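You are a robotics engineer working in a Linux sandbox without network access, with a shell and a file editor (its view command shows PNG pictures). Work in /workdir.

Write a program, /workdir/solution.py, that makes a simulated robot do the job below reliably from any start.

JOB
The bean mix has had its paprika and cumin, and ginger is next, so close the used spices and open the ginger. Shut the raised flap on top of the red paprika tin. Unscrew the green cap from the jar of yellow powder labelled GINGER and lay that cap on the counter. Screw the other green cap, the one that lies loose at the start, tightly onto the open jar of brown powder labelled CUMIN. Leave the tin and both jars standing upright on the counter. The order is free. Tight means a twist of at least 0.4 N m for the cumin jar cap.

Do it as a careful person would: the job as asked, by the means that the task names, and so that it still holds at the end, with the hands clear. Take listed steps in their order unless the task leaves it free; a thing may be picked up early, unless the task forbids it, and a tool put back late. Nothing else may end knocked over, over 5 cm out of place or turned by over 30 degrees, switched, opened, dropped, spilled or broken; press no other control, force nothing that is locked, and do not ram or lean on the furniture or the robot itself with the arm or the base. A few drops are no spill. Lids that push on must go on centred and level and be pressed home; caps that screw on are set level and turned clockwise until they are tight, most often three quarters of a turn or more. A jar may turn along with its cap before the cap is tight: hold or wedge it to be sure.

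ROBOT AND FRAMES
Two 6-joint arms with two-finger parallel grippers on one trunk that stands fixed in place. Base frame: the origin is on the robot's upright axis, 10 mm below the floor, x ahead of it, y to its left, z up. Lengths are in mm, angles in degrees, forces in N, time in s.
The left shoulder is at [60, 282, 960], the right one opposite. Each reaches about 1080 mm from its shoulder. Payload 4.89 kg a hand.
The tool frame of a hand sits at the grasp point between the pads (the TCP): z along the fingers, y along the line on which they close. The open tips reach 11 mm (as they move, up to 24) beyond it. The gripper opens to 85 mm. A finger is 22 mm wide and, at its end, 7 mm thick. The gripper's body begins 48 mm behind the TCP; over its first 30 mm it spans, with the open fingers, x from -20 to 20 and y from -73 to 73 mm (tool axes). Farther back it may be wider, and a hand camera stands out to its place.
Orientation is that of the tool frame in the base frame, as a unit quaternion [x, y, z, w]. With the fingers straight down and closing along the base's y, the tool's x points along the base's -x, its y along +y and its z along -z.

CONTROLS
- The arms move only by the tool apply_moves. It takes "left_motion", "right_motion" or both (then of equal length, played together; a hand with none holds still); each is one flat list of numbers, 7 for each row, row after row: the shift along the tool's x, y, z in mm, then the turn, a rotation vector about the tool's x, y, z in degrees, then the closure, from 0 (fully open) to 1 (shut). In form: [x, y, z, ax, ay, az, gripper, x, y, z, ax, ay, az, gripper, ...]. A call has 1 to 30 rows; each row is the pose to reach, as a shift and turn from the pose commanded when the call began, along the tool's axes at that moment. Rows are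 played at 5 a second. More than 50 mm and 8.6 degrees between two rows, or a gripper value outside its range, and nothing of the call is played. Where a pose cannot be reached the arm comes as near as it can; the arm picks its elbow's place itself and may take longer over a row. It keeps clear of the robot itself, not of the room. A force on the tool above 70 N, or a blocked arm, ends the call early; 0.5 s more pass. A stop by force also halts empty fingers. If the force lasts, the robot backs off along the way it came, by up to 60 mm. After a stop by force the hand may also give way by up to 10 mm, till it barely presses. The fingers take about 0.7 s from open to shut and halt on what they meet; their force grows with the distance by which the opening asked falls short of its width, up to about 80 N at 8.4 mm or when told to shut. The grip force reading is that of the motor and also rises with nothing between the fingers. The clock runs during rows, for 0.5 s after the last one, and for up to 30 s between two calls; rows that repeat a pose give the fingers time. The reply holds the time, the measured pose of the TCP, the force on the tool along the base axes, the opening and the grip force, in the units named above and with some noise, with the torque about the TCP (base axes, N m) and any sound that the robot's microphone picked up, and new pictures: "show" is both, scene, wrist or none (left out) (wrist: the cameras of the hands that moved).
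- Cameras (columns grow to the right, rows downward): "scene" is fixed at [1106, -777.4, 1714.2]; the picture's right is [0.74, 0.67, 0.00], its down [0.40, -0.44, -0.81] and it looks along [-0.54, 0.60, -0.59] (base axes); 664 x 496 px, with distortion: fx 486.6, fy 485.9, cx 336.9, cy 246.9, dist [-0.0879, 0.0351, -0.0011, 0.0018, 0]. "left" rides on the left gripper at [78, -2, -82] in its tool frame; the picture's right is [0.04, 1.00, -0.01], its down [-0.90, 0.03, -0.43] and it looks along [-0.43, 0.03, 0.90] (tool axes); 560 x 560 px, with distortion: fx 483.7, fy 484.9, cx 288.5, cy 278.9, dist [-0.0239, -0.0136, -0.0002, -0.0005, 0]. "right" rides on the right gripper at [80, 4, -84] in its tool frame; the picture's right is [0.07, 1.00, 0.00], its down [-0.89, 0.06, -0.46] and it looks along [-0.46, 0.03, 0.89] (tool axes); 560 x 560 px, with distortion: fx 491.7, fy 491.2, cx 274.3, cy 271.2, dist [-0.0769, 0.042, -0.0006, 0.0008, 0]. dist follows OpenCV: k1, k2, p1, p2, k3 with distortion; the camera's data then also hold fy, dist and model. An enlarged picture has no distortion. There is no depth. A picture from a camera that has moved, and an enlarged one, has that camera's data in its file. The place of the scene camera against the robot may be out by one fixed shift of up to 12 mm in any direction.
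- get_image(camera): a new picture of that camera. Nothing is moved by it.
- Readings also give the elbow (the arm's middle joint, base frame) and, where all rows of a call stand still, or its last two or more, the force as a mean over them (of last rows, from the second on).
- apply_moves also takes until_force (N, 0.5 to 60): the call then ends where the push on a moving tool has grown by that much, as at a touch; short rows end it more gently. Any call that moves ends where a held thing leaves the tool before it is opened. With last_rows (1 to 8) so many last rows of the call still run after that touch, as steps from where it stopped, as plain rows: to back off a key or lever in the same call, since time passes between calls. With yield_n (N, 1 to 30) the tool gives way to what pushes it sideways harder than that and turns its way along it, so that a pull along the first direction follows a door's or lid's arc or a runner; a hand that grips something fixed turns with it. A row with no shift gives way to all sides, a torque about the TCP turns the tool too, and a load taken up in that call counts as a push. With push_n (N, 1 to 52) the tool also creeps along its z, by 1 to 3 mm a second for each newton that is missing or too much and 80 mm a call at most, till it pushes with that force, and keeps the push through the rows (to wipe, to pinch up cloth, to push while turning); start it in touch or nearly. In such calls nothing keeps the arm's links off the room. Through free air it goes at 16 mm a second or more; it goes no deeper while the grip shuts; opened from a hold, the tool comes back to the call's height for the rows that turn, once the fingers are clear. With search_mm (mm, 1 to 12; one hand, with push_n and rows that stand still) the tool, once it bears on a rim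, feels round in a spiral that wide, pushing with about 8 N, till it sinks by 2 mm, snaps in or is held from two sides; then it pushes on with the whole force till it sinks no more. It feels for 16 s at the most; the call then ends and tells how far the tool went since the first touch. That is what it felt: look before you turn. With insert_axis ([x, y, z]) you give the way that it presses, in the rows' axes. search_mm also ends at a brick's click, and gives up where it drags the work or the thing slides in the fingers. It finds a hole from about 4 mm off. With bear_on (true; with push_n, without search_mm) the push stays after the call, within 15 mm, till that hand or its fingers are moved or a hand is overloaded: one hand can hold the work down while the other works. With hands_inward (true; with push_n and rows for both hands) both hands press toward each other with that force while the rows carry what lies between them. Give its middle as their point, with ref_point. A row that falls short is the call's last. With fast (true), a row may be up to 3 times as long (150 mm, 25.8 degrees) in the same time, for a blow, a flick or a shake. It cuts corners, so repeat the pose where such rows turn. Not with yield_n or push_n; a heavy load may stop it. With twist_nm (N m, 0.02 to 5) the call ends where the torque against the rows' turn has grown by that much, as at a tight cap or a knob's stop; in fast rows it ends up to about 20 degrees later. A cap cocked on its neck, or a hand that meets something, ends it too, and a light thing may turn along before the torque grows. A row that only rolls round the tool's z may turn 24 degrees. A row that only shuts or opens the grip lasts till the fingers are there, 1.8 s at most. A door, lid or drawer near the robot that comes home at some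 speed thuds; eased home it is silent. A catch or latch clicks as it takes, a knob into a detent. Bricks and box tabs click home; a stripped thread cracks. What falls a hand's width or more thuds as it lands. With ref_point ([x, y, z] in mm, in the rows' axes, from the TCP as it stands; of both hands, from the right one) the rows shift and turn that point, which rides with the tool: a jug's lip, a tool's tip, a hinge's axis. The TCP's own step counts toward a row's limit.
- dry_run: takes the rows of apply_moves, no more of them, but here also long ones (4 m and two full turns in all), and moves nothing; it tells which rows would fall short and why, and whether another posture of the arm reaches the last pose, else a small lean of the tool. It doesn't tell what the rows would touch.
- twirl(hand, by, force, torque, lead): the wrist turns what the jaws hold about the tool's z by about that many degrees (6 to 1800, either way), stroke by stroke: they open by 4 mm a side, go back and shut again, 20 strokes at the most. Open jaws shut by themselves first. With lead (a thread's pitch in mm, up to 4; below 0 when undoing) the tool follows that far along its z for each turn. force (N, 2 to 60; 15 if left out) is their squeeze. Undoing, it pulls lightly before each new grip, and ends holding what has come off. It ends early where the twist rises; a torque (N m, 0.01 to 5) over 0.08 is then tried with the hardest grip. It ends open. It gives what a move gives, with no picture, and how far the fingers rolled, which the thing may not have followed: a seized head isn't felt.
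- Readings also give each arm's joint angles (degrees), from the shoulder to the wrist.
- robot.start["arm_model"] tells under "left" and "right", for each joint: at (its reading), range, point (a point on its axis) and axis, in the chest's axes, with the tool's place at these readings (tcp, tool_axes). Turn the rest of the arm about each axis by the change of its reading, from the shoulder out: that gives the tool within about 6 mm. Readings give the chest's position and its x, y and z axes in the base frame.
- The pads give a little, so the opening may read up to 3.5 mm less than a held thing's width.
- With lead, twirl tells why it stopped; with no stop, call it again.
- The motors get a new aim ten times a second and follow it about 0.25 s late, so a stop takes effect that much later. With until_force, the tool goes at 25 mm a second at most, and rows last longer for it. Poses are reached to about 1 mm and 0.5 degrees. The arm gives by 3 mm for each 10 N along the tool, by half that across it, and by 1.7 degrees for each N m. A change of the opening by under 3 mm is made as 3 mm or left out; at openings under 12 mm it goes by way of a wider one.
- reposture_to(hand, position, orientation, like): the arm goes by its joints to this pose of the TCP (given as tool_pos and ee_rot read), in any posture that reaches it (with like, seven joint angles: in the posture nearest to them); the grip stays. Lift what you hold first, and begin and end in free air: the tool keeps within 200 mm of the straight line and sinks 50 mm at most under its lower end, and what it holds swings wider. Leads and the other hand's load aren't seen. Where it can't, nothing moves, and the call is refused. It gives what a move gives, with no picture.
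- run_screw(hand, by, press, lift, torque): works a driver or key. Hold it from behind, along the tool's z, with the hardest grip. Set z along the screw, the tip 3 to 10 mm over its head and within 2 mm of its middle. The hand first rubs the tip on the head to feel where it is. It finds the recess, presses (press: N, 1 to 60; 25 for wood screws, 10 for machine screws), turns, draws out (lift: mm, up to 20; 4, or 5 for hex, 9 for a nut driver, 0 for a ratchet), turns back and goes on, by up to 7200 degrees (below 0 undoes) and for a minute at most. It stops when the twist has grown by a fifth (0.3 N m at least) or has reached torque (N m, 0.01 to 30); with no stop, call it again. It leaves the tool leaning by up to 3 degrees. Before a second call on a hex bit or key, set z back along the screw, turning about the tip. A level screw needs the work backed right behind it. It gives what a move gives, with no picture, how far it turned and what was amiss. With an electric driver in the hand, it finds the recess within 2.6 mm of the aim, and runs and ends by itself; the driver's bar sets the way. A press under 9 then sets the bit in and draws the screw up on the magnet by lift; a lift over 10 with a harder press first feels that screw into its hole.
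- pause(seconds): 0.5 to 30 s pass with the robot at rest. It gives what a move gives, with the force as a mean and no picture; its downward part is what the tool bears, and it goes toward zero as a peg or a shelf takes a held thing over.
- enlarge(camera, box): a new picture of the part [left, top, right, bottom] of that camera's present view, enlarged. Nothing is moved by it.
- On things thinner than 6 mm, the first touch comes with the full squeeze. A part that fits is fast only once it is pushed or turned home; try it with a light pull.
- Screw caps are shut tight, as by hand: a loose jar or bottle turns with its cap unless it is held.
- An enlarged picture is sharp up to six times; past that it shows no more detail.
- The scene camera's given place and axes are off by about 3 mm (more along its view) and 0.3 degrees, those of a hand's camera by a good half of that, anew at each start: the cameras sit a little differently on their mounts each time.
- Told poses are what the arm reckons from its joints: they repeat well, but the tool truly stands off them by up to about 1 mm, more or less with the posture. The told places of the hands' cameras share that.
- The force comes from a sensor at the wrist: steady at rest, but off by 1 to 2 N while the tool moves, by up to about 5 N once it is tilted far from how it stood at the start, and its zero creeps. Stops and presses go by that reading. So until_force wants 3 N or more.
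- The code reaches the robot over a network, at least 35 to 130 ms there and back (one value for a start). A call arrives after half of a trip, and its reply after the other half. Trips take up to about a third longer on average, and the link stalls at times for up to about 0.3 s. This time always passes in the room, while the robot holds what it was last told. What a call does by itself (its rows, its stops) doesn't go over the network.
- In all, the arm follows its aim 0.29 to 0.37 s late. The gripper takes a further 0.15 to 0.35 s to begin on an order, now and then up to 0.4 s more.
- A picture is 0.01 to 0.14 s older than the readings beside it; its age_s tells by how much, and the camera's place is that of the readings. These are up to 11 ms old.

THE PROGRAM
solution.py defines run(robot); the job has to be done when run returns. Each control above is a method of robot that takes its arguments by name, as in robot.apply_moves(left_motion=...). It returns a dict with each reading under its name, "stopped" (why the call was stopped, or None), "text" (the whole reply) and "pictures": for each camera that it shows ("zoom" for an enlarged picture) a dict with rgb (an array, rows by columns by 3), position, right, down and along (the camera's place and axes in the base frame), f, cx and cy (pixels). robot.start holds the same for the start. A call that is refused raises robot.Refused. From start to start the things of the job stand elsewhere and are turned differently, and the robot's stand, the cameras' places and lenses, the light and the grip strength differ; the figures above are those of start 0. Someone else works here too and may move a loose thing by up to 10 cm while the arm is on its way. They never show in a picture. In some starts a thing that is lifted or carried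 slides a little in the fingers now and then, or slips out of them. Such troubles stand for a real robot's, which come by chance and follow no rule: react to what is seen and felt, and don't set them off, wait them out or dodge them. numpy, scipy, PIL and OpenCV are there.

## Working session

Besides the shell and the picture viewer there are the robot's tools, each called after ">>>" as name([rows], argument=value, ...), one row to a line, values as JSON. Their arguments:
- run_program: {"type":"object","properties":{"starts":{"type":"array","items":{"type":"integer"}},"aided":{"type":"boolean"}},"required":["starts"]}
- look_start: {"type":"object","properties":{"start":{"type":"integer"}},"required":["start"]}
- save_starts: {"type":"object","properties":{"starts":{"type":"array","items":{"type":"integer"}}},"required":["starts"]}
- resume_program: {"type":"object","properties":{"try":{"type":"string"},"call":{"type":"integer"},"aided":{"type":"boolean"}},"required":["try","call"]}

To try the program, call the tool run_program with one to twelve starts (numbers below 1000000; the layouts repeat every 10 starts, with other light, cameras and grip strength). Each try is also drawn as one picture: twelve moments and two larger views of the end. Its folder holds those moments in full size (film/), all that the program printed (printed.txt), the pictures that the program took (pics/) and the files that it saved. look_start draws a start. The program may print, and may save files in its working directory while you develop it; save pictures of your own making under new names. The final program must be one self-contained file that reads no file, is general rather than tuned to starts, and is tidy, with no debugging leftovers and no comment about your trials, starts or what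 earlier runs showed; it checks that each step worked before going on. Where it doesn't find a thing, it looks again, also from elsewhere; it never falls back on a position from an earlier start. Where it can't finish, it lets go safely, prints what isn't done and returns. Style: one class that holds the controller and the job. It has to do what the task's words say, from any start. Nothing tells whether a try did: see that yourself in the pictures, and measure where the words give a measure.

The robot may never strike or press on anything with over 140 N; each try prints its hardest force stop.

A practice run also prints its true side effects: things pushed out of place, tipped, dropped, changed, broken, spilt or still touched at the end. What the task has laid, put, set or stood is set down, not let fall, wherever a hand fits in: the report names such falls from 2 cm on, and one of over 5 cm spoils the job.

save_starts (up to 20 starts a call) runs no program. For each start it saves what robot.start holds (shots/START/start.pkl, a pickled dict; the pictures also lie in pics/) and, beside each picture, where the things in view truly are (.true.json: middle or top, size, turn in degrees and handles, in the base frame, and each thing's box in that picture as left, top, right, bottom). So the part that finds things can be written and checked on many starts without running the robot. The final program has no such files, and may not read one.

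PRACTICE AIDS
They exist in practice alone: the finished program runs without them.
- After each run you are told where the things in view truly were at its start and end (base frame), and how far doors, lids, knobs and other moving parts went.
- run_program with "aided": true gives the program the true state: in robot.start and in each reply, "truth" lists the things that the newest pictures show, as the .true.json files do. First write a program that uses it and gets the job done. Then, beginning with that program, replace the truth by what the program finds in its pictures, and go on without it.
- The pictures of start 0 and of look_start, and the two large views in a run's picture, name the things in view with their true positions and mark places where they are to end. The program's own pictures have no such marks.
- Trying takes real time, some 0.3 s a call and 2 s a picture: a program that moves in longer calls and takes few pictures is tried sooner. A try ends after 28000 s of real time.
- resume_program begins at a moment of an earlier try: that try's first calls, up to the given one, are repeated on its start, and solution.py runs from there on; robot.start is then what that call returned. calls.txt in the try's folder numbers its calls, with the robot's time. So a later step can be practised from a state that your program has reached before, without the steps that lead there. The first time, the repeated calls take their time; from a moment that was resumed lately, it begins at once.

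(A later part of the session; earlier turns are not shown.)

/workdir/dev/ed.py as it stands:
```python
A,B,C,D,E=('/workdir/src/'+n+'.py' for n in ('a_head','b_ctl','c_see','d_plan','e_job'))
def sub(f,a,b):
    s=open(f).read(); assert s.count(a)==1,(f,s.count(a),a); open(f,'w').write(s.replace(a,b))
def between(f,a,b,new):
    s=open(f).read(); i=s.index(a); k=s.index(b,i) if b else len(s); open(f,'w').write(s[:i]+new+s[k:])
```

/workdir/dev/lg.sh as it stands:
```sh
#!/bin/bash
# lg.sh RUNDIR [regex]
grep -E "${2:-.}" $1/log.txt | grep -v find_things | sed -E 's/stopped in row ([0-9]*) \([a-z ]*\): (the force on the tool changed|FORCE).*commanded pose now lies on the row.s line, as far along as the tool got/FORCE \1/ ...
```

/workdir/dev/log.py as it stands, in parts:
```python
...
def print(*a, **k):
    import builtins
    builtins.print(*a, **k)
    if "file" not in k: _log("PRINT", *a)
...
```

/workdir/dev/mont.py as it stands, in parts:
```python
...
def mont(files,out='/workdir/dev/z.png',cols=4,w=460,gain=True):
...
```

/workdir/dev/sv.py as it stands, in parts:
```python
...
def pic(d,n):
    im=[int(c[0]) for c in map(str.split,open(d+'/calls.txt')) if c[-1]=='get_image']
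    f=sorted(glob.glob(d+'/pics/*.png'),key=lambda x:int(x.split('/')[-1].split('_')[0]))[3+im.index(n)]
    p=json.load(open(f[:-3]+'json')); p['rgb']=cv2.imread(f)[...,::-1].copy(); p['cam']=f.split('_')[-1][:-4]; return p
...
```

>>> run_program(starts=[35,36,38,39,40,43,44,45,46,49,1052,7351])

```text
start 35: the program ran to its end; ended at 435 s after 257 calls; force stops 0; side effects: none; picture: runs/015_start35/film.png
truly, at the start (base frame, mm): paprika tin sift flap middle [920.0, -138.0, 1002.0], turned to 70.0 degrees (shut 0.0, open 105.0); ginger jar middle [960.0, 11.0, 951.0], turned 11.0 degrees; cumin jar middle [939.0, 92.0, 951.0], turned 49.0 degrees; paprika tin pour flap middle [939.0, -157.0, 988.0], turned to -0.0 degrees (shut 0.0, open 105.0); paprika tin middle [926.0, -144.0, 944.0], turned -46.0 degrees; cumin jar cap middle [828.0, 273.0, 909.0], turned -84.0 degrees
truly, at the end (base frame, mm): paprika tin sift flap middle [913.0, -131.0, 988.0], turned to -0.0 degrees (shut 0.0, open 105.0); ginger jar middle [800.0, 31.0, 951.0], turned 10.0 degrees; cumin jar middle [840.0, 131.0, 951.0], turned 48.0 degrees
truly, parts that move: paprika tin sift flap turns from 0 (shut) to 105 (open) degrees: 70 at the start, -0 to 70 on the way, -0 at the end; paprika tin pour flap turns from 0 (shut) to 105 (open) degrees: -0 at the start, -0 to -0 on the way, -0 at the end; garlic grinder collar turns from 0 (shut) to 360 (open) degrees: -0 at the start, -0 to -0 on the way, -0 at the end; top drawer slides from 0 (shut) to 475 (open) mm: 0 at the start, 0 to 0 on the way, 0 at the end; pantry cupboard drawer slides from 0 (shut) to 475 (open) mm: 0 at the start, 0 to 0 on the way, 0 at the end; second drawer slides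 from 0 (shut) to 475 (open) mm: 0 at the start, 0 to 0 on the way, 0 at the end
All done.

start 36: the program ran to its end; ended at 477 s after 261 calls; force stops 0; side effects: none; picture: runs/015_start36/film.png
truly, at the start (base frame, mm): paprika tin sift flap middle [924.0, -123.0, 994.0], turned to 96.3 degrees (shut 0.0, open 105.0); ginger jar middle [796.0, -29.0, 943.0], turned 79.0 degrees; cumin jar middle [914.0, 119.0, 943.0], turned -148.0 degrees; ginger jar cap middle [796.0, -29.0, 989.0], turned 79.0 degrees; cumin jar cap middle [845.0, 298.0, 901.0], turned -86.0 degrees
truly, at the end (base frame, mm): paprika tin sift flap middle [926.0, -109.0, 979.0], turned to -0.0 degrees (shut 0.0, open 105.0); ginger jar middle [795.0, -29.0, 943.0], turned 79.0 degrees; cumin jar middle [844.0, 139.0, 943.0], turned -148.0 degrees
truly, parts that move: paprika tin sift flap turns from 0 (shut) to 105 (open) degrees: 96.3 at the start, -0 to 96.3 on the way, -0 at the end; paprika tin pour flap turns from 0 (shut) to 105 (open) degrees: -0 at the start, -0 to -0 on the way, -0 at the end; garlic grinder collar turns from 0 (shut) to 360 (open) degrees: -0 at the start, -0 to -0 on the way, -0 at the end; top drawer slides from 0 (shut) to 475 (open) mm: 0 at the start, 0 to 0 on the way, 0 at the end; black pepper grinder collar turns from 0 (shut) to 360 (open) degrees: 0 at the start, 0 to 0 on the way, 0 at the end; second drawer slides from 0 (shut) to 475 (open) mm: 0 at the start, 0 to 0 on the way, 0 at the end
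All done.

start 38: the program ran to its end; ended at 443 s after 255 calls; force stops 0; side effects: none; picture: runs/015_start38/film.png
truly, at the start (base frame, mm): paprika tin sift flap middle [919.0, -235.0, 998.0], turned to 99.4 degrees (shut 0.0, open 105.0); ginger jar middle [843.0, -143.0, 947.0], turned -40.0 degrees; cumin jar middle [805.0, 111.0, 947.0], turned -154.0 degrees; lid middle [821.0, -427.0, 1178.0], turned -80.0 degrees; ginger jar cap middle [843.0, -143.0, 993.0], turned -40.0 degrees; olive oil bottle middle [821.0, -427.0, 1040.0], turned -80.0 degrees
truly, at the end (base frame, mm): paprika tin sift flap middle [913.0, -221.0, 983.0], turned to -0.0 degrees (shut 0.0, open 105.0); ginger jar middle [843.0, -143.0, 947.0], turned -40.0 degrees; cumin jar middle [805.0, 110.0, 947.0], turned -155.0 degrees; lid middle [821.0, -427.0, 1178.0], turned -80.0 degrees; olive oil bottle middle [821.0, -427.0, 1040.0], turned -80.0 degrees
truly, parts that move: paprika tin sift flap turns from 0 (shut) to 105 (open) degrees: 99.4 at the start, -0 to 99.4 on the way, -0 at the end; paprika tin pour flap turns from 0 (shut) to 105 (open) degrees: -0 at the start, -0 to -0 on the way, -0 at the end; garlic grinder collar turns from 0 (shut) to 360 (open) degrees: -0 at the start, -0 to -0 on the way, -0 at the end; top drawer slides from 0 (shut) to 475 (open) mm: 0 at the start, 0 to 0 on the way, 0 at the end; second drawer slides from 0 (shut) to 475 (open) mm: 0 at the start, 0 to 0 on the way, 0 at the end; pantry cupboard drawer slides from 0 (shut) to 475 (open) mm: 0 at the start, 0 to 0 on the way, 0 at the end
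All done.

start 39: the program ran to its end; ended at 541 s after 308 calls; force stops 0; side effects: none; picture: runs/015_start39/film.png
truly, at the start (base frame, mm): paprika tin sift flap middle [857.0, -269.0, 1002.0], turned to 72.3 degrees (shut 0.0, open 105.0); ginger jar middle [821.0, -165.0, 952.0], turned 124.0 degrees; cumin jar middle [899.0, -78.0, 952.0], turned 36.0 degrees; ginger jar cap middle [821.0, -165.0, 998.0], turned 124.0 degrees; paprika tin pour flap middle [875.0, -289.0, 988.0], turned to -0.0 degrees (shut 0.0, open 105.0); paprika tin middle [862.0, -275.0, 944.0], turned -48.0 degrees
truly, at the end (base frame, mm): paprika tin sift flap middle [850.0, -262.0, 988.0], turned to -0.0 degrees (shut 0.0, open 105.0); ginger jar middle [821.0, -165.0, 952.0], turned 125.0 degrees; cumin jar middle [817.0, 42.0, 952.0], turned 64.0 degrees
truly, parts that move: paprika tin sift flap turns from 0 (shut) to 105 (open) degrees: 72.3 at the start, -0 to 74.4 on the way, -0 at the end; paprika tin pour flap turns from 0 (shut) to 105 (open) degrees: -0 at the start, -0 to -0 on the way, -0 at the end; garlic grinder collar turns from 0 (shut) to 360 (open) degrees: -0 at the start, -0 to -0 on the way, -0 at the end; top drawer slides from 0 (shut) to 475 (open) mm: 0 at the start, 0 to 0 on the way, 0 at the end; second drawer slides from 0 (shut) to 475 (open) mm: 0 at the start, 0 to 0 on the way, 0 at the end; crockery cupboard drawer slides from 0 (shut) to 475 (open) mm: 0 at the start, 0 to 0 on the way, 0 at the end
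close_cumin: the cumin is not as expected
All done.

start 40: the program ran to its end; ended at 525 s after 308 calls; force stops 0; side effects: none; picture: runs/015_start40/film.png
truly, at the start (base frame, mm): paprika tin sift flap middle [861.0, -205.0, 1010.0], turned to 101.7 degrees (shut 0.0, open 105.0); ginger jar middle [749.0, 74.0, 960.0], turned -167.0 degrees; cumin jar middle [902.0, 216.0, 960.0], turned 154.0 degrees; ginger jar cap middle [749.0, 74.0, 1006.0], turned -167.0 degrees; cumin jar cap middle [802.0, 234.0, 917.0], turned -89.0 degrees; paprika tin pour flap middle [848.0, -220.0, 996.0], turned to -0.0 degrees (shut 0.0, open 105.0); paprika tin middle [860.0, -206.0, 952.0], turned -130.0 degrees
truly, at the end (base frame, mm): paprika tin sift flap middle [871.0, -191.0, 996.0], turned to -0.0 degrees (shut 0.0, open 105.0); ginger jar middle [749.0, 74.0, 960.0], turned -166.0 degrees; cumin jar middle [754.0, 333.0, 960.0], turned 161.0 degrees; cumin jar cap middle [754.0, 333.0, 1006.0], turned 26.0 degrees
truly, parts that move: paprika tin sift flap turns from 0 (shut) to 105 (open) degrees: 101.7 at the start, -0 to 103.6 on the way, -0 at the end; paprika tin pour flap turns from 0 (shut) to 105 (open) degrees: -0 at the start, -0 to -0 on the way, -0 at the end; garlic grinder collar turns from 0 (shut) to 360 (open) degrees: -0 at the start, -0 to -0 on the way, -0 at the end; top drawer slides from 0 (shut) to 475 (open) mm: 0 at the start, 0 to 0 on the way, 0 at the end; second drawer slides from 0 (shut) to 475 (open) mm: 0 at the start, 0 to 0 on the way, 0 at the end; pantry cupboard drawer slides from 0 (shut) to 475 (open) mm: 0 at the start, 0 to 0 on the way, 0 at the end
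All done.

start 43: the program ran to its end; ended at 463 s after 267 calls; force stops 0; side effects: none; picture: runs/015_start43/film.png
truly, at the start (base frame, mm): paprika tin sift flap middle [881.0, -290.0, 996.0], turned to 98.6 degrees (shut 0.0, open 105.0); ginger jar middle [867.0, -121.0, 945.0], turned -48.0 degrees; cumin jar middle [781.0, -52.0, 945.0], turned 74.0 degrees; paprika tin pour flap middle [870.0, -307.0, 981.0], turned to -0.0 degrees (shut 0.0, open 105.0); ginger jar cap middle [867.0, -121.0, 991.0], turned -48.0 degrees
truly, at the end (base frame, mm): paprika tin sift flap middle [887.0, -276.0, 981.0], turned to -0.0 degrees (shut 0.0, open 105.0); ginger jar middle [837.0, -122.0, 945.0], turned -48.0 degrees; cumin jar middle [800.0, 17.0, 945.0], turned 74.0 degrees
truly, parts that move: paprika tin sift flap turns from 0 (shut) to 105 (open) degrees: 98.6 at the start, -0 to 100.4 on the way, -0 at the end; paprika tin pour flap turns from 0 (shut) to 105 (open) degrees: -0 at the start, -0 to -0 on the way, -0 at the end; garlic grinder collar turns from 0 (shut) to 360 (open) degrees: 0 at the start, 0 to 0 on the way, 0 at the end; black pepper grinder collar turns from 0 (shut) to 360 (open) degrees: -0 at the start, -0 to -0 on the way, -0 at the end; top drawer slides from 0 (shut) to 475 (open) mm: 0 at the start, 0 to 0 on the way, 0 at the end; second drawer slides from 0 (shut) to 475 (open) mm: 0 at the start, 0 to 0 on the way, 0 at the end; pantry cupboard drawer slides from 0 (shut) to 475 (open) mm: 0 at the start, 0 to 0 on the way, 0 at the end; crockery cupboard drawer slides from 0 (shut) to 475 (open) mm: 0 at the start, 0 to 0 on the way, 0 at the end
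All done.

start 44: the program ran to its end; ended at 460 s after 265 calls; force stops 0; side effects: none; picture: runs/015_start44/film.png
truly, at the start (base frame, mm): paprika tin sift flap middle [857.0, -271.0, 1010.0], turned to 102.5 degrees (shut 0.0, open 105.0); ginger jar middle [897.0, -87.0, 960.0], turned -91.0 degrees; cumin jar middle [807.0, 99.0, 960.0], turned 4.0 degrees; paprika tin pour flap middle [861.0, -290.0, 996.0], turned to -0.0 degrees (shut 0.0, open 105.0); paprika tin middle [857.0, -271.0, 952.0], turned -78.0 degrees
truly, at the end (base frame, mm): paprika tin sift flap middle [853.0, -254.0, 996.0], turned to -0.0 degrees (shut 0.0, open 105.0); ginger jar middle [827.0, -118.0, 960.0], turned -91.0 degrees
truly, parts that move: paprika tin sift flap turns from 0 (shut) to 105 (open) degrees: 102.5 at the start, -0 to 104.2 on the way, -0 at the end; paprika tin pour flap turns from 0 (shut) to 105 (open) degrees: -0 at the start, -0 to -0 on the way, -0 at the end; garlic grinder collar turns from 0 (shut) to 360 (open) degrees: 0 at the start, 0 to 0 on the way, 0 at the end; black pepper grinder collar turns from 0 (shut) to 360 (open) degrees: 0 at the start, 0 to 0 on the way, 0 at the end; top drawer slides from 0 (shut) to 475 (open) mm: 0 at the start, 0 to 0 on the way, 0 at the end; second drawer slides from 0 (shut) to 475 (open) mm: 0 at the start, 0 to 0 on the way, 0 at the end; pantry cupboard drawer slides from 0 (shut) to 475 (open) mm: 0 at the start, 0 to 0 on the way, 0 at the end
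All done.

start 45: the program ran to its end; ended at 464 s after 266 calls; force stops 0; side effects: none; picture: runs/015_start45/film.png
truly, at the start (base frame, mm): paprika tin sift flap middle [920.0, -138.0, 1002.0], turned to 70.0 degrees (shut 0.0, open 105.0); ginger jar middle [960.0, 11.0, 951.0], turned 11.0 degrees; cumin jar middle [939.0, 92.0, 951.0], turned 49.0 degrees; cumin jar cap middle [828.0, 273.0, 909.0], turned -84.0 degrees
truly, at the end (base frame, mm): paprika tin sift flap middle [912.0, -134.0, 988.0], turned to -0.0 degrees (shut 0.0, open 105.0); ginger jar middle [801.0, 31.0, 951.0], turned 11.0 degrees; cumin jar middle [840.0, 130.0, 951.0], turned 48.0 degrees
truly, parts that move: paprika tin sift flap turns from 0 (shut) to 105 (open) degrees: 70 at the start, -0 to 71.9 on the way, -0 at the end; paprika tin pour flap turns from 0 (shut) to 105 (open) degrees: -0 at the start, -0 to -0 on the way, -0 at the end; garlic grinder collar turns from 0 (shut) to 360 (open) degrees: 0 at the start, 0 to 0 on the way, 0 at the end; top drawer slides from 0 (shut) to 475 (open) mm: 0 at the start, 0 to 0 on the way, 0 at the end; second drawer slides from 0 (shut) to 475 (open) mm: 0 at the start, 0 to 0 on the way, 0 at the end
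All done.

start 46: the program ran to its end; ended at 467 s after 259 calls; force stops 0; side effects: none; picture: runs/015_start46/film.png
truly, at the start (base frame, mm): paprika tin sift flap middle [924.0, -123.0, 994.0], turned to 96.3 degrees (shut 0.0, open 105.0); ginger jar middle [796.0, -29.0, 943.0], turned 79.0 degrees; cumin jar middle [914.0, 119.0, 943.0], turned -148.0 degrees; ginger jar cap middle [796.0, -29.0, 989.0], turned 79.0 degrees; paprika tin pour flap middle [919.0, -143.0, 979.0], turned to -0.0 degrees (shut 0.0, open 105.0); cumin jar cap middle [845.0, 298.0, 901.0], turned -86.0 degrees; can of kidney beans middle [914.0, -244.0, 948.0], turned -54.0 degrees; paprika tin middle [923.0, -125.0, 935.0], turned -104.0 degrees
truly, at the end (base frame, mm): paprika tin sift flap middle [928.0, -109.0, 979.0], turned to -0.0 degrees (shut 0.0, open 105.0); ginger jar middle [796.0, -28.0, 943.0], turned 80.0 degrees; cumin jar middle [844.0, 139.0, 943.0], turned -149.0 degrees
truly, parts that move: paprika tin sift flap turns from 0 (shut) to 105 (open) degrees: 96.3 at the start, -0 to 98.5 on the way, -0 at the end; paprika tin pour flap turns from 0 (shut) to 105 (open) degrees: -0 at the start, -0 to -0 on the way, -0 at the end; garlic grinder collar turns from 0 (shut) to 360 (open) degrees: -0 at the start, -0 to -0 on the way, -0 at the end; top drawer slides from 0 (shut) to 475 (open) mm: 0 at the start, 0 to 0 on the way, 0 at the end; black pepper grinder collar turns from 0 (shut) to 360 (open) degrees: 0 at the start, 0 to 0 on the way, 0 at the end; second drawer slides from 0 (shut) to 475 (open) mm: 0 at the start, 0 to 0 on the way, 0 at the end
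All done.

start 49: the program ran to its end; ended at 544 s after 306 calls; force stops 0; side effects: none; picture: runs/015_start49/film.png
truly, at the start (base frame, mm): paprika tin sift flap middle [857.0, -269.0, 1002.0], turned to 72.3 degrees (shut 0.0, open 105.0); ginger jar middle [821.0, -165.0, 952.0], turned 125.0 degrees; cumin jar middle [899.0, -78.0, 952.0], turned 37.0 degrees; ginger jar cap middle [821.0, -165.0, 998.0], turned 125.0 degrees; paprika tin pour flap middle [875.0, -289.0, 988.0], turned to -0.0 degrees (shut 0.0, open 105.0); paprika tin middle [862.0, -275.0, 944.0], turned -48.0 degrees
truly, at the end (base frame, mm): paprika tin sift flap middle [848.0, -262.0, 988.0], turned to -0.0 degrees (shut 0.0, open 105.0); ginger jar middle [821.0, -165.0, 952.0], turned 124.0 degrees
truly, parts that move: paprika tin sift flap turns from 0 (shut) to 105 (open) degrees: 72.3 at the start, -0 to 74.4 on the way, -0 at the end; paprika tin pour flap turns from 0 (shut) to 105 (open) degrees: -0 at the start, -0 to -0 on the way, -0 at the end; garlic grinder collar turns from 0 (shut) to 360 (open) degrees: -0 at the start, -0 to -0 on the way, -0 at the end; top drawer slides from 0 (shut) to 475 (open) mm: 0 at the start, 0 to 0 on the way, 0 at the end; second drawer slides from 0 (shut) to 475 (open) mm: 0 at the start, 0 to 0 on the way, 0 at the end; pantry cupboard drawer slides from 0 (shut) to 475 (open) mm: 0 at the start, 0 to 0 on the way, 0 at the end; crockery cupboard drawer slides from 0 (shut) to 475 (open) mm: 0 at the start, 0 to 0 on the way, 0 at the end
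close_cumin: the cumin is not as expected
All done.

start 1052: the program ran to its end; ended at 607 s after 334 calls; force stops 0; side effects: none; picture: runs/015_start1052/film.png
truly, at the start (base frame, mm): paprika tin sift flap middle [840.0, -279.0, 1004.0], turned to 83.8 degrees (shut 0.0, open 105.0); ginger jar middle [727.0, -74.0, 953.0], turned -94.0 degrees; cumin jar middle [869.0, -30.0, 953.0], turned 59.0 degrees; ginger jar cap middle [727.0, -74.0, 999.0], turned -94.0 degrees; paprika tin pour flap middle [859.0, -294.0, 990.0], turned to -0.0 degrees (shut 0.0, open 105.0); paprika tin middle [844.0, -282.0, 945.0], turned -39.0 degrees
truly, at the end (base frame, mm): paprika tin sift flap middle [831.0, -270.0, 990.0], turned to -0.0 degrees (shut 0.0, open 105.0); ginger jar middle [727.0, -74.0, 953.0], turned -95.0 degrees; cumin jar middle [779.0, 48.0, 953.0], turned 91.0 degrees
truly, parts that move: paprika tin sift flap turns from 0 (shut) to 105 (open) degrees: 83.8 at the start, -0 to 85.6 on the way, -0 at the end; paprika tin pour flap turns from 0 (shut) to 105 (open) degrees: -0 at the start, -0 to -0 on the way, -0 at the end; garlic grinder collar turns from 0 (shut) to 360 (open) degrees: -0 at the start, -0 to -0 on the way, -0 at the end; top drawer slides from 0 (shut) to 475 (open) mm: 0 at the start, 0 to 0 on the way, 0 at the end; second drawer slides from 0 (shut) to 475 (open) mm: 0 at the start, 0 to 0 on the way, 0 at the end; pantry cupboard drawer slides from 0 (shut) to 475 (open) mm: 0 at the start, 0 to 0 on the way, 0 at the end
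close_cumin: the cap did not go onto the neck
All done.

start 7351: the program ran to its end; ended at 474 s after 256 calls; force stops 0; side effects: none; picture: runs/015_start7351/film.png
truly, at the start (base frame, mm): paprika tin sift flap middle [857.0, -268.0, 996.0], turned to 91.6 degrees (shut 0.0, open 105.0); ginger jar middle [852.0, -110.0, 945.0], turned 2.0 degrees; cumin jar middle [809.0, 21.0, 945.0], turned -175.0 degrees; paprika tin pour flap middle [875.0, -281.0, 981.0], turned to -0.0 degrees (shut 0.0, open 105.0); paprika tin middle [860.0, -270.0, 937.0], turned -36.0 degrees; ginger jar cap middle [852.0, -110.0, 991.0], turned 2.0 degrees; lid middle [997.0, -183.0, 1176.0], turned -19.0 degrees; olive oil bottle middle [997.0, -183.0, 1038.0], turned -19.0 degrees
truly, at the end (base frame, mm): paprika tin sift flap middle [845.0, -259.0, 981.0], turned to -0.0 degrees (shut 0.0, open 105.0); ginger jar middle [852.0, -109.0, 945.0], turned 2.0 degrees; cumin jar middle [810.0, 19.0, 945.0], turned -176.0 degrees
truly, parts that move: paprika tin sift flap turns from 0 (shut) to 105 (open) degrees: 91.6 at the start, -0 to 93.6 on the way, -0 at the end; paprika tin pour flap turns from 0 (shut) to 105 (open) degrees: -0 at the start, -0 to -0 on the way, -0 at the end; garlic grinder collar turns from 0 (shut) to 360 (open) degrees: -0 at the start, -0 to -0 on the way, -0 at the end
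All done.
```

```bash
cd /workdir && cp -r src dev/src_v2; grep -h MAXRSS runs/015*/log.txt | tr '\n' ';'; echo; for s in 39 49; do dev/lg.sh runs/015_start$s . 170 | grep -B4 "PRINT close"; done; dev/lg.sh runs/015_start1052 . 330 | grep -B24 -A6 "PRINT close"; dev/lg.sh runs/015_start1052 "SURVEY|pick_cap/confirm|seat_cap|sight/confirm" 200 | tail -9
```

```text
MAXRSS 223 cpu 58;MAXRSS 217 cpu 43;MAXRSS 217 cpu 46;MAXRSS 222 cpu 44;MAXRSS 219 cpu 57;MAXRSS 217 cpu 59;MAXRSS 223 cpu 46;MAXRSS 217 cpu 45;MAXRSS 223 cpu 41;MAXRSS 218 cpu 44;MAXRSS 213 cpu 56;MAXRSS 218 cpu 47;
100  173.1 hold_jar/jaws r [800.3 40.3 958.4] F [1.3 2.4 -1.7] Tz -0.39 w 58.4 q6 3.8 
101  174.2 hold_jar/glide r [801.1 41.0 949.6] F [1.7 2.0 -1.6] Tz -0.32 w 58.4 q6 3.9 
102  176.6 hold_jar/grasp/jaws r [801.1 41.0 949.4] F [1.2 2.2 -1.5] Tz -0.37 w 45.2 q6 3.9 
      fit hold_jar/confirm sifter [103] at [ 817.5   42.2 1000.6 1980.8] shift [9.8 0.4 1.2] scale 0.997 ev [0.97 0.37 0.28]
PRINT close_cumin: the cumin is not as expected
 99  170.9 hold_jar/jaws r [791.7 20.7 958.6] F [4.6 2.7 2.7] Tz -0.19 w 58.0 q6 3.5 
100  172.1 hold_jar/glide r [792.2 19.9 949.2] F [4.7 3.9 2.2] Tz -0.36 w 58.0 q6 3.9 
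101  174.2 hold_jar/grasp/jaws r [792.2 19.9 949.3] F [4.6 3.6 2.5] Tz -0.33 w 44.9 q6 3.9 
      fit hold_jar/confirm sifter [102] at [ 807.    20.8 1000.6 1503.1] shift [ 8.1 -0.7  1.3] scale 1.005 ev [0.95 0.41 0.27]
PRINT close_cumin: the cumin is not as expected
100  180.1 hold_jar/touch_down r [770.8 50.1 954.4] F [2.1 -3.0 9.6] Tz 0.44 w 45.3 q6 4.5 FORCE 10
101  181.6 hold_jar/jaws r [770.8 50.1 954.4] F [1.7 -2.8 9.1] Tz 0.42 w 58.0 q6 4.5 
102  182.5 hold_jar/glide r [770.9 48.3 954.3] F [1.5 -2.7 9.0] Tz 0.41 w 58.0 q6 4.5 
103  184.3 hold_jar/grasp/jaws r [770.7 48.3 954.5] F [1.1 -2.2 9.4] Tz 0.36 w 45.3 q6 4.3 
      fit hold_jar/confirm sifter [104] at [ 778.3   48.8 1003.4  989.1] shift [ 0.7 -1.2 -0.3] scale 1.006 ev [0.99 0.39 0.28]
105  186.3 sight/jaws l [483.6 401.7 1261.3] F [0.6 0.6 0.2] Tz -0.02 w 62.3 q6 -27.8 
106  191.1 sight/hover/travel/swing l [778.5 49.8 1042.2] F [0.4 -0.2 0.3] Tz -0.01 w 62.3 q6 -11.9 
107  193.0 sight/roll l [778.6 50.1 1042.4] F [0.2 0.1 0.4] Tz -0.01 w 62.3 q6 -120.5 
109  195.4 sight/roll l [778.6 50.2 1042.0] F [0.2 0.1 0.4] Tz 0.0 w 62.3 q6 0.4 
111  197.5 sight/roll l [778.5 50.2 1042.6] F [0.6 -0.3 0.1] Tz -0.02 w 62.3 q6 120.1 
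      fit sight/confirm sifter [108 110 112] at [ 778.7   48.6 1002.8 1527.7] shift [ 1.  -1.4 -0.9] scale 1.003 ev [0.71 0.36 0.26]
113  199.0 pick_cap/jaws l [778.5 50.3 1042.4] F [0.6 0.1 0.4] Tz -0.02 w 62.3 q6 119.8 
114  202.8 pick_cap/travel/swing l [822.5 151.9 972.8] F [0.2 0.2 0.3] Tz -0.01 w 62.3 q6 29.7 
      fit pick_cap/confirm cap [115] at [ 821.9  151.   919.3 1612.3] shift [-0.7 -1.   0.8] scale 0.997 ev [0.95 0.62 0.0]
116  205.6 pick_cap/reach_in/glide l [822.0 151.2 928.2] F [0.5 0.0 0.6] Tz 0.0 w 62.3 q6 29.9 
117  207.8 pick_cap/touch_down l [821.8 151.2 921.5] F [0.1 -0.1 1.6] Tz 0.0 w 62.3 q6 29.9 FORCE 8
118  208.9 pick_cap/glide l [822.2 151.3 927.6] F [0.6 0.2 -0.3] Tz -0.02 w 62.3 q6 29.9 
119  210.6 pick_cap/grasp/jaws l [822.2 151.2 927.9] F [0.5 0.0 0.2] Tz -0.02 w 51.3 q6 29.9 
120  212.9 pick_cap/grasp/jaws l [822.2 151.2 928.1] F [0.0 0.4 0.3] Tz -0.02 w 46.5 q6 29.8 
121  215.7 pick_cap/back_off/glide l [821.8 151.2 972.6] F [0.7 0.0 0.5] Tz -0.01 w 46.5 q6 29.9 
122  219.1 hover/travel/swing l [778.1 47.9 1041.9] F [-0.2 -0.2 0.7] Tz 0.0 w 46.0 q6 33.0 
123  220.4 seat_cap/glide l [778.9 48.8 1034.1] F [0.3 0.2 0.6] Tz 0.0 w 46.0 q6 32.9 
124  223.5 seat_cap/touch_down l [778.8 48.9 1024.5] F [0.3 -0.3 1.6] Tz -0.01 w 46.0 q6 32.9 FORCE 12
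125  227.4 seat_cap l [777.9 48.5 1015.0] F [0.2 -0.1 0.9] Tz 0.0 w 46.0 q6 32.9 the left tool went since the first touch: [-1.0 -0.3 -9.3] | stopped in row 2 (left hand): it sank and bears again or is held from two sides; the commanded pose is now the measured one
PRINT close_cumin: the cap did not go onto the neck
126  229.1 withdraw/lay_cap/back_off/glide l [778.6 48.9 1036.4] F [0.7 0.0 0.2] Tz -0.01 w 46.0 q6 32.8 
127  232.6 withdraw/lay_cap/travel/swing l [831.6 128.4 974.2] F [0.0 -0.5 0.6] Tz 0.0 w 46.0 q6 26.4 
128  234.9 withdraw/lay_cap/glide l [832.0 128.3 935.0] F [0.2 0.1 0.9] Tz -0.01 w 46.0 q6 26.4 
129  237.8 withdraw/lay_cap/touch_down l [831.8 128.3 924.9] F [0.1 -0.1 1.4] Tz 0.0 w 46.0 q6 26.4 FORCE 12
130  239.4 withdraw/lay_cap/jaws l [831.8 128.3 924.9] F [0.1 -0.3 1.1] Tz -0.01 w 62.3 q6 26.4 
131  241.3 withdraw/back_off/glide l [832.0 128.7 969.6] F [-0.1 -0.2 -0.1] Tz -0.01 w 62.3 q6 26.4 
125  227.4 seat_cap l [777.9 48.5 1015.0] F [0.2 -0.1 0.9] Tz 0.0 w 46.0 q6 32.9 the left tool went since the first touch: [-1.0 -0.3 -9.3] | stopped in row 2 (left hand): it sank and bears again or i
SURVEY 172 302.6 counter 903.5 edge 705 0.070 {'tin': 'tin' 'ginger': 'cap' 'cap': 'cap' 'cumin': 'sifter'} real 48
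      fit sight/confirm sifter [185 187 189] at [ 779.    47.9 1002.9 1169.1] shift [ 1.2 -0.8 -0.9] scale 1.000 ev [0.72 0.38 0.27]
      fit pick_cap/confirm cap [192] at [ 832.8  128.7  919.6 1953.9] shift [-0.6 -0.9  0.8] scale 1.000 ev [0.93 0.6 0.0]
200  366.6 seat_cap/glide l [778.8 48.5 1035.1] F [0.1 -0.6 0.5] Tz 0.02 w 46.0 q6 17.8 
201  370.5 seat_cap/touch_down l [778.5 48.0 1019.4] F [0.1 -0.9 -0.1] Tz 0.0 w 46.0 q6 17.8 FORCE 16
SURVEY 256 455.6 counter 903.2 edge 705 0.070 {'tin': 'tin' 'ginger': 'cap' 'cumin': 'cap'} real 42
      fit sight/confirm cap [269 271 273] at [ 727.3  -74.6 1006.4  820.5] shift [ 0.4  0.3 -1.3] scale 0.995 ev [0.79 0.5 0.0]
SURVEY 334 606.7 counter 902.8 edge 705 0.070 {'tin': 'tin' 'cap': 'cap' 'cumin': 'cap' 'ginger': 'sifter'} real 47
```

```bash
cd /workdir && for s in 39 49; do dev/lg.sh runs/015_start$s . 230 | grep -B16 "PRINT close" | grep -E "PLAN|reach_in|grasp|hold_jar r|glide|touch"; done; cat > dev/pv.py <<'EOF'
import sys; sys.path.insert(0,'dev')
from sv import *
out=[]
for a in sys.argv[2:]:
    d,ns=a.split(':')
    out+=[pic('runs/'+d,int(n))['rgb'][...,::-1].copy() for n in ns.split(',')]
mont(out,cols=int(sys.argv[1]),w=420)
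EOF
python dev/pv.py 4 015_start39:93,103 015_start49:102 015_start1052:104
```

```text
PLAN cumin right (10.0 50.0 -1) [897.6 -78.2 898.8] -28.0 -> [807.6  41.8 898.8] 7.0 13 True real 7
 94  161.7 hold_jar/reach_in/glide r [891.6 -74.6 950.0] F [2.1 0.8 -1.9] Tz -0.29 w 70.4 q6 13.3 
 95  163.2 hold_jar/grasp/jaws r [891.6 -74.6 949.9] F [2.1 0.8 -1.6] Tz -0.29 w 51.2 q6 13.4 
 96  165.5 hold_jar/grasp/jaws r [891.5 -74.6 949.8] F [1.8 0.9 -1.6] Tz -0.29 w 45.2 q6 13.5 
 97  166.8 hold_jar/glide r [891.8 -74.4 958.5] F [2.3 0.7 -3.1] Tz -0.29 w 45.2 q6 13.5 
 98  170.1 hold_jar r [800.0 40.4 958.2] F [1.3 1.4 1.5] Tz -0.35 w 45.2 q6 3.9 
 99  171.6 hold_jar/touch_down r [799.7 40.8 958.3] F [1.3 2.3 -0.5] Tz -0.37 w 45.2 q6 3.9 FORCE 4
101  174.2 hold_jar/glide r [801.1 41.0 949.6] F [1.7 2.0 -1.6] Tz -0.32 w 58.4 q6 3.9 
102  176.6 hold_jar/grasp/jaws r [801.1 41.0 949.4] F [1.2 2.2 -1.5] Tz -0.37 w 45.2 q6 3.9 
PLAN cumin right (10.0 50.0 -1) [898.9 -78.4 898.4] -28.0 -> [798.9  21.6 898.4] 7.0 11 True real 2
 93  159.8 hold_jar/reach_in/glide r [893.3 -75.0 949.3] F [3.5 3.1 1.9] Tz -0.47 w 70.0 q6 13.4 
 94  161.5 hold_jar/grasp/jaws r [893.3 -74.9 949.3] F [3.7 3.0 1.5] Tz -0.47 w 51.2 q6 14.1 
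 95  163.7 hold_jar/grasp/jaws r [893.2 -74.9 949.4] F [3.3 2.7 1.8] Tz -0.45 w 45.2 q6 14.1 
 96  165.1 hold_jar/glide r [893.1 -75.2 957.2] F [4.3 2.6 -0.1] Tz -0.48 w 45.2 q6 14.1 
 97  168.0 hold_jar r [791.6 20.8 958.5] F [5.1 3.4 5.2] Tz -0.23 w 44.9 q6 3.3 
 98  169.3 hold_jar/touch_down r [791.7 20.7 958.5] F [4.9 2.9 4.0] Tz -0.19 w 44.9 q6 3.5 FORCE 3
100  172.1 hold_jar/glide r [792.2 19.9 949.2] F [4.7 3.9 2.2] Tz -0.36 w 58.0 q6 3.9 
101  174.2 hold_jar/grasp/jaws r [792.2 19.9 949.3] F [4.6 3.6 2.5] Tz -0.33 w 44.9 q6 3.9 
```

View /workdir/dev/z.png

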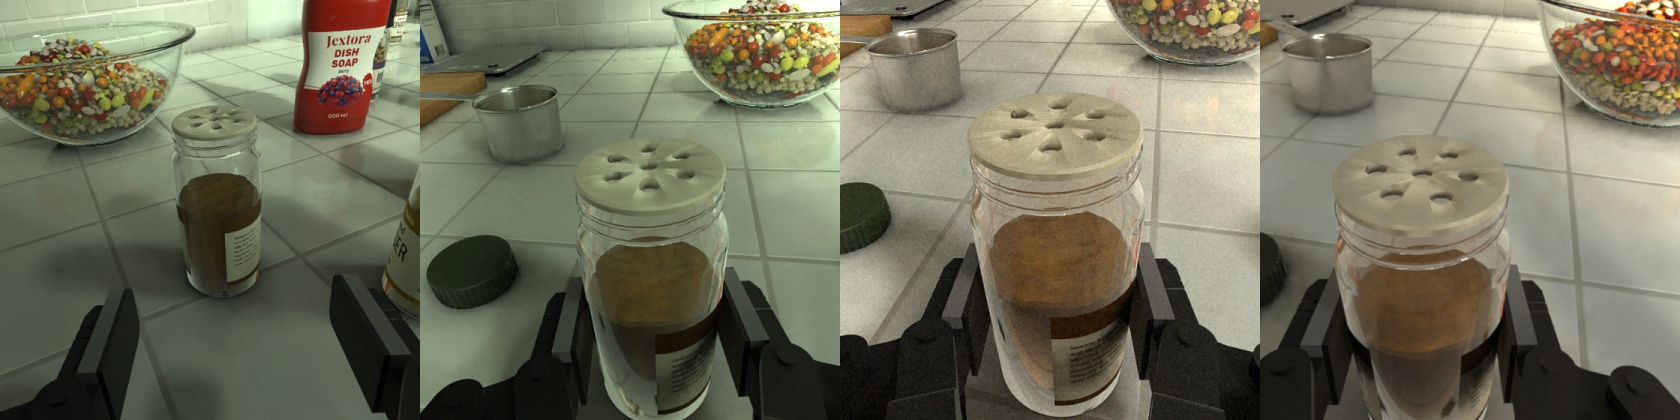

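```bash
cd /workdir && cat > dev/st.py <<'EOF'
import sys,re
for d in sys.argv[1:]:
    L=[l for l in open(d+'/log.txt')]
    def z(p): return [float(re.search(r'\[[-\d.]+, [-\d.]+, ([-\d.]+)\]',l).group(1)) for l in L if re.search(p+' [lr] ',l)]
    def df(a,b): return [round(x-y,1) for x,y in zip(z(a),z(b))]
    c=z('pick_cap/touch_down')[0]-18.4
    lifts=[(i,l) for i,l in enumerate(L) if re.search('(hold_jar|carry)/touch_down',l)]
    zz=lambda l: float(re.search(r'\[[-\d.]+, [-\d.]+, ([-\d.]+)\]',l).group(1))
    jar=[round(zz(l)-zz([m for m in L[:i] if 'grasp/jaws' in m][-1]),1) for i,l in lifts]
    R=lambda v:[round(x-c,1) for x in v]
    print(d[5:],'jar',jar,'pick',R(z('pick_cap/grasp/jaws')[1::2]),'seat',R(z('seat_cap/touch_down')),R(z('seat_cap')),'tight',R(z('tighten')[-1:]),re.findall(r'Tz ([-\d.]+) w \S+ q6 (\S+)',[l for l in L if re.search('tighten [lr] ',l)][-1]),'unscr',R(z('unscrew/regrip/grasp/jaws')[:1]),'lay',R(z('lay_cap/touch_down')),'cnt',round(float(re.search(r'counter (\S+)',[l for l in L if 'SURVEY' in l][1]).group(1))-c,1))
EOF
python dev/st.py runs/015* runs/011_start{34,41,42,47,48} runs/010_start3[0137]
```

```text
015_start1052 jar [0.2] pick [25.0, 24.9] seat [121.4, 116.3] [111.9] tight [113.4] [('0.64', '-107.5')] unscr [115.7] lay [21.8, 27.9] cnt 0.3
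015_start35 jar [0.2, 9.3] pick [24.9] seat [116.3] [] tight [113.6] [('0.85', '-107.4')] unscr [113.6] lay [25.8] cnt -2.0
015_start36 jar [0.4] pick [24.7] seat [125.3] [116.2] tight [113.5] [('0.86', '-107.9')] unscr [113.1] lay [22.2] cnt -0.7
015_start38 jar [] pick [24.9] seat [126.0] [116.7] tight [113.8] [('0.85', '-107.7')] unscr [114.0] lay [25.6] cnt -1.8
015_start39 jar [8.5] pick [25.4] seat [117.0] [] tight [114.1] [('0.72', '-107.7')] unscr [112.6] lay [24.5] cnt -2.3
015_start40 jar [0.2] pick [25.2] seat [125.8] [116.7] tight [114.0] [('0.87', '-107.7')] unscr [116.8] lay [29.1] cnt 1.4
015_start43 jar [-0.1, 0.2] pick [24.6] seat [125.4] [116.1] tight [113.1] [('0.86', '-107.6')] unscr [115.0] lay [26.9] cnt -0.1
015_start44 jar [-0.2, 0.2] pick [24.9] seat [116.5] [] tight [114.0] [('0.87', '-107.6')] unscr [114.3] lay [26.7] cnt -0.3
015_start45 jar [0.1, 0.1] pick [24.8] seat [125.8] [116.6] tight [113.6] [('0.85', '-107.9')] unscr [114.2] lay [26.0] cnt -1.3
015_start46 jar [0.2] pick [25.9] seat [117.2] [] tight [114.0] [('0.64', '-107.0')] unscr [113.8] lay [26.1] cnt -1.0
015_start49 jar [9.1] pick [24.6] seat [116.1] [] tight [113.5] [('0.69', '-107.1')] unscr [114.0] lay [22.5] cnt -2.9
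015_start7351 jar [] pick [24.8] seat [125.1] [116.3] tight [109.0] [('0.85', '-106.5')] unscr [113.3] lay [21.7] cnt -0.8
011_start34 jar [0.3, 0.1] pick [24.9] seat [116.4] [] tight [113.7] [('0.92', '-107.8')] unscr [113.4] lay [23.3] cnt -2.3
011_start41 jar [] pick [24.9] seat [116.6] [] tight [113.4] [('0.99', '-108.0')] unscr [114.2] lay [25.3] cnt -1.3
011_start42 jar [0.2] pick [24.8] seat [116.2] [] tight [113.4] [('0.95', '-108.2')] unscr [110.2] lay [22.4] cnt -4.0
011_start47 jar [0.1, -0.1] pick [24.7] seat [115.9] [] tight [113.7] [('0.94', '-107.7')] unscr [113.3] lay [25.0] cnt -1.9
011_start48 jar [] pick [25.5] seat [117.1] [] tight [114.5] [('0.9', '-107.8')] unscr [114.2] lay [26.1] cnt -1.6
010_start30 jar [0.1] pick [25.3] seat [116.6] [] tight [114.0] [('0.75', '-106.9')] unscr [113.9] lay [26.2] cnt -0.3
010_start31 jar [] pick [24.9] seat [116.2] [] tight [114.6] [('0.75', '-107.0')] unscr [118.2] lay [30.0] cnt 1.7
010_start33 jar [-0.3, -0.2] pick [25.1] seat [116.6] [] tight [113.4] [('0.96', '-107.5')] unscr [112.9] lay [21.5] cnt -1.5
010_start37 jar [0.0, 0.2] pick [25.4] seat [117.2] [] tight [114.7] [('0.74', '-107.0')] unscr [114.0] lay [25.7] cnt 0.0
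```

```bash
cd /workdir; dev/lg.sh runs/015_start7351 "seat_cap|tighten/|unscrew/(roll|glide|regrip/grasp)|lay_cap" 190; dev/lg.sh runs/015_start36 "unscrew/(roll|glide|regrip/grasp)|lay_cap" 120;  dev/lg.sh runs/015_start35 "PLAN|hold_jar [lr]|hold_jar/(touch|conf)" 150 | tail -5
```

```text
117  202.9 seat_cap/glide l [809.9 20.0 1026.2] F [-0.5 0.5 -0.1] Tz 0.0 w 45.9 q6 3.9 
118  205.3 seat_cap/touch_down l [810.0 19.9 1019.4] F [-0.2 0.1 0.4] Tz 0.01 w 45.9 q6 3.9 FORCE 9
119  223.3 seat_cap l [809.0 21.8 1010.6] F [-3.3 -4.4 9.9] Tz -0.02 w 45.9 q6 2.9 the left tool went since the first touch: [0.0 1.8 0.0]
120  225.6 tighten/regrip/jaws l [808.7 20.8 1010.9] F [0.0 0.3 -0.4] Tz 0.0 w 57.5 q6 3.0 
121  228.2 tighten/regrip/roll l [810.4 24.3 1005.9] F [0.2 -0.2 -0.5] Tz 0.0 w 57.5 q6 165.2 
122  229.1 tighten/regrip/glide l [810.2 19.4 1005.7] F [0.4 0.6 -0.2] Tz 0.0 w 57.5 q6 165.3 
123  231.3 tighten/regrip/grasp/jaws l [810.2 19.5 1006.2] F [0.3 0.9 0.1] Tz -0.01 w 46.4 q6 165.4 
124  236.6 tighten/roll l [809.9 19.9 1003.7] F [-0.3 0.1 0.1] Tz 0.01 w 46.4 q6 -54.5 
125  241.0 tighten/roll l [810.3 19.2 1003.2] F [-0.3 0.4 0.0] Tz 0.11 w 46.4 q6 -104.7 TWIST 19
197  365.4 unscrew/regrip/grasp/jaws r [851.7 -109.3 1007.6] F [0.8 0.2 0.4] Tz -0.02 w 45.9 q6 160.4 
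198  367.8 unscrew/roll r [851.8 -109.5 1007.9] F [-0.1 0.3 0.5] Tz -0.02 w 45.9 q6 130.4 
199  372.5 unscrew/roll r [852.2 -109.3 1010.8] F [-0.2 0.9 -0.1] Tz -0.02 w 45.9 q6 -159.7 
200  373.4 unscrew/glide r [852.2 -109.3 1010.8] F [0.1 0.6 -0.2] Tz -0.03 w 45.9 q6 -159.6 
204  381.6 unscrew/regrip/grasp/jaws r [852.5 -109.1 1011.6] F [0.2 0.3 0.7] Tz -0.02 w 45.9 q6 160.0 
205  383.9 unscrew/roll r [851.9 -108.5 1011.5] F [-0.3 0.4 0.2] Tz -0.02 w 45.9 q6 130.2 
206  388.6 unscrew/roll r [852.1 -108.4 1015.0] F [0.2 0.5 -0.1] Tz -0.02 w 45.9 q6 -160.1 
207  391.3 unscrew/glide r [852.2 -108.5 1028.6] F [-0.3 0.5 -0.5] Tz -0.02 w 45.9 q6 -160.0 
208  392.3 lay_cap/back_off/glide r [852.5 -108.4 1034.2] F [0.3 0.4 -0.5] Tz -0.03 w 45.9 q6 -160.0 
209  397.9 lay_cap/travel/swing r [844.3 -278.0 1057.8] F [-0.1 0.7 0.8] Tz -0.02 w 45.6 q6 -8.2 
210  403.4 lay_cap/travel/swing r [900.8 -383.8 989.3] F [0.3 0.6 0.4] Tz -0.01 w 45.6 q6 100.6 
211  404.6 lay_cap/travel/swing r [923.3 -382.2 962.7] F [-0.4 0.3 0.7] Tz -0.01 w 45.6 q6 101.4 
212  406.9 lay_cap/glide r [922.8 -381.7 925.8] F [0.0 0.4 0.1] Tz -0.01 w 45.6 q6 101.4 
213  409.7 lay_cap/touch_down r [923.0 -381.9 916.0] F [-0.2 0.5 0.5] Tz -0.01 w 45.6 q6 101.4 FORCE 11
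214  411.3 lay_cap/jaws r [923.0 -381.9 916.0] F [-0.3 0.8 0.3] Tz -0.01 w 62.4 q6 100.9 
203  370.3 unscrew/regrip/grasp/jaws r [796.3 -29.9 1006.0] F [0.1 0.0 0.6] Tz 0.01 w 46.5 q6 160.2 
204  372.6 unscrew/roll r [795.8 -29.7 1006.4] F [0.5 0.3 1.8] Tz -0.01 w 46.5 q6 129.9 
205  377.3 unscrew/roll r [795.9 -30.4 1009.1] F [-0.1 0.1 0.5] Tz 0.0 w 46.5 q6 -159.8 
206  378.3 unscrew/glide r [796.0 -30.4 1009.1] F [0.1 0.0 0.5] Tz 0.0 w 46.5 q6 -159.7 
210  386.8 unscrew/regrip/grasp/jaws r [797.1 -30.0 1009.2] F [-0.3 0.1 0.2] Tz 0.01 w 46.0 q6 160.3 
211  389.1 unscrew/roll r [796.7 -29.5 1009.2] F [-0.3 0.3 0.2] Tz 0.0 w 46.0 q6 130.3 
212  393.8 unscrew/roll r [796.6 -29.9 1012.3] F [0.1 -0.3 0.4] Tz 0.01 w 46.0 q6 -159.8 
213  396.6 unscrew/glide r [796.6 -30.0 1026.4] F [0.1 -0.2 -0.1] Tz -0.01 w 46.0 q6 -159.7 
214  397.5 lay_cap/back_off/glide r [796.8 -29.7 1032.5] F [0.1 0.2 -0.2] Tz 0.0 w 46.0 q6 -159.7 
215  403.1 lay_cap/travel/swing r [787.8 -144.4 1056.7] F [0.0 0.5 0.4] Tz 0.0 w 46.0 q6 -6.8 
216  406.2 lay_cap/travel/swing r [818.8 -157.2 961.5] F [0.4 -0.2 0.3] Tz 0.01 w 46.0 q6 30.5 
217  408.6 lay_cap/glide r [818.1 -157.0 924.8] F [0.2 0.1 0.4] Tz 0.02 w 46.0 q6 31.0 
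218  411.4 lay_cap/touch_down r [818.4 -157.0 915.1] F [0.3 -0.1 1.0] Tz 0.02 w 46.0 q6 31.0 FORCE 11
219  413.2 lay_cap/jaws r [818.4 -157.0 915.1] F [0.0 0.0 0.5] Tz 0.01 w 62.0 q6 31.0 
PLAN ginger right (10.0 50.0 -1) [959.4  10.9 899.2] 14.0 -> [799.4  30.9 899.2] 14.0 17 True real 3
      fit hold_jar/confirm cap [176] at [ 960.2   11.2 1004.3 1288.7] shift [0.8 0.3 0.3] scale 0.995 ev [0.72 0.46 0.0]
181  306.9 hold_jar r [791.9 27.8 960.2] F [7.1 -1.3 1.3] Tz 0.46 w 44.7 q6 1.6 
182  308.0 hold_jar/touch_down r [791.9 28.9 960.3] F [6.3 -0.8 0.2] Tz 0.42 w 44.7 q6 1.6 FORCE 3
      fit hold_jar/confirm cap [186] at [ 800.1   30.4 1004.8 1982.5] shift [ 0.7 -0.4  0.8] scale 0.996 ev [0.98 0.72 0.0]
```

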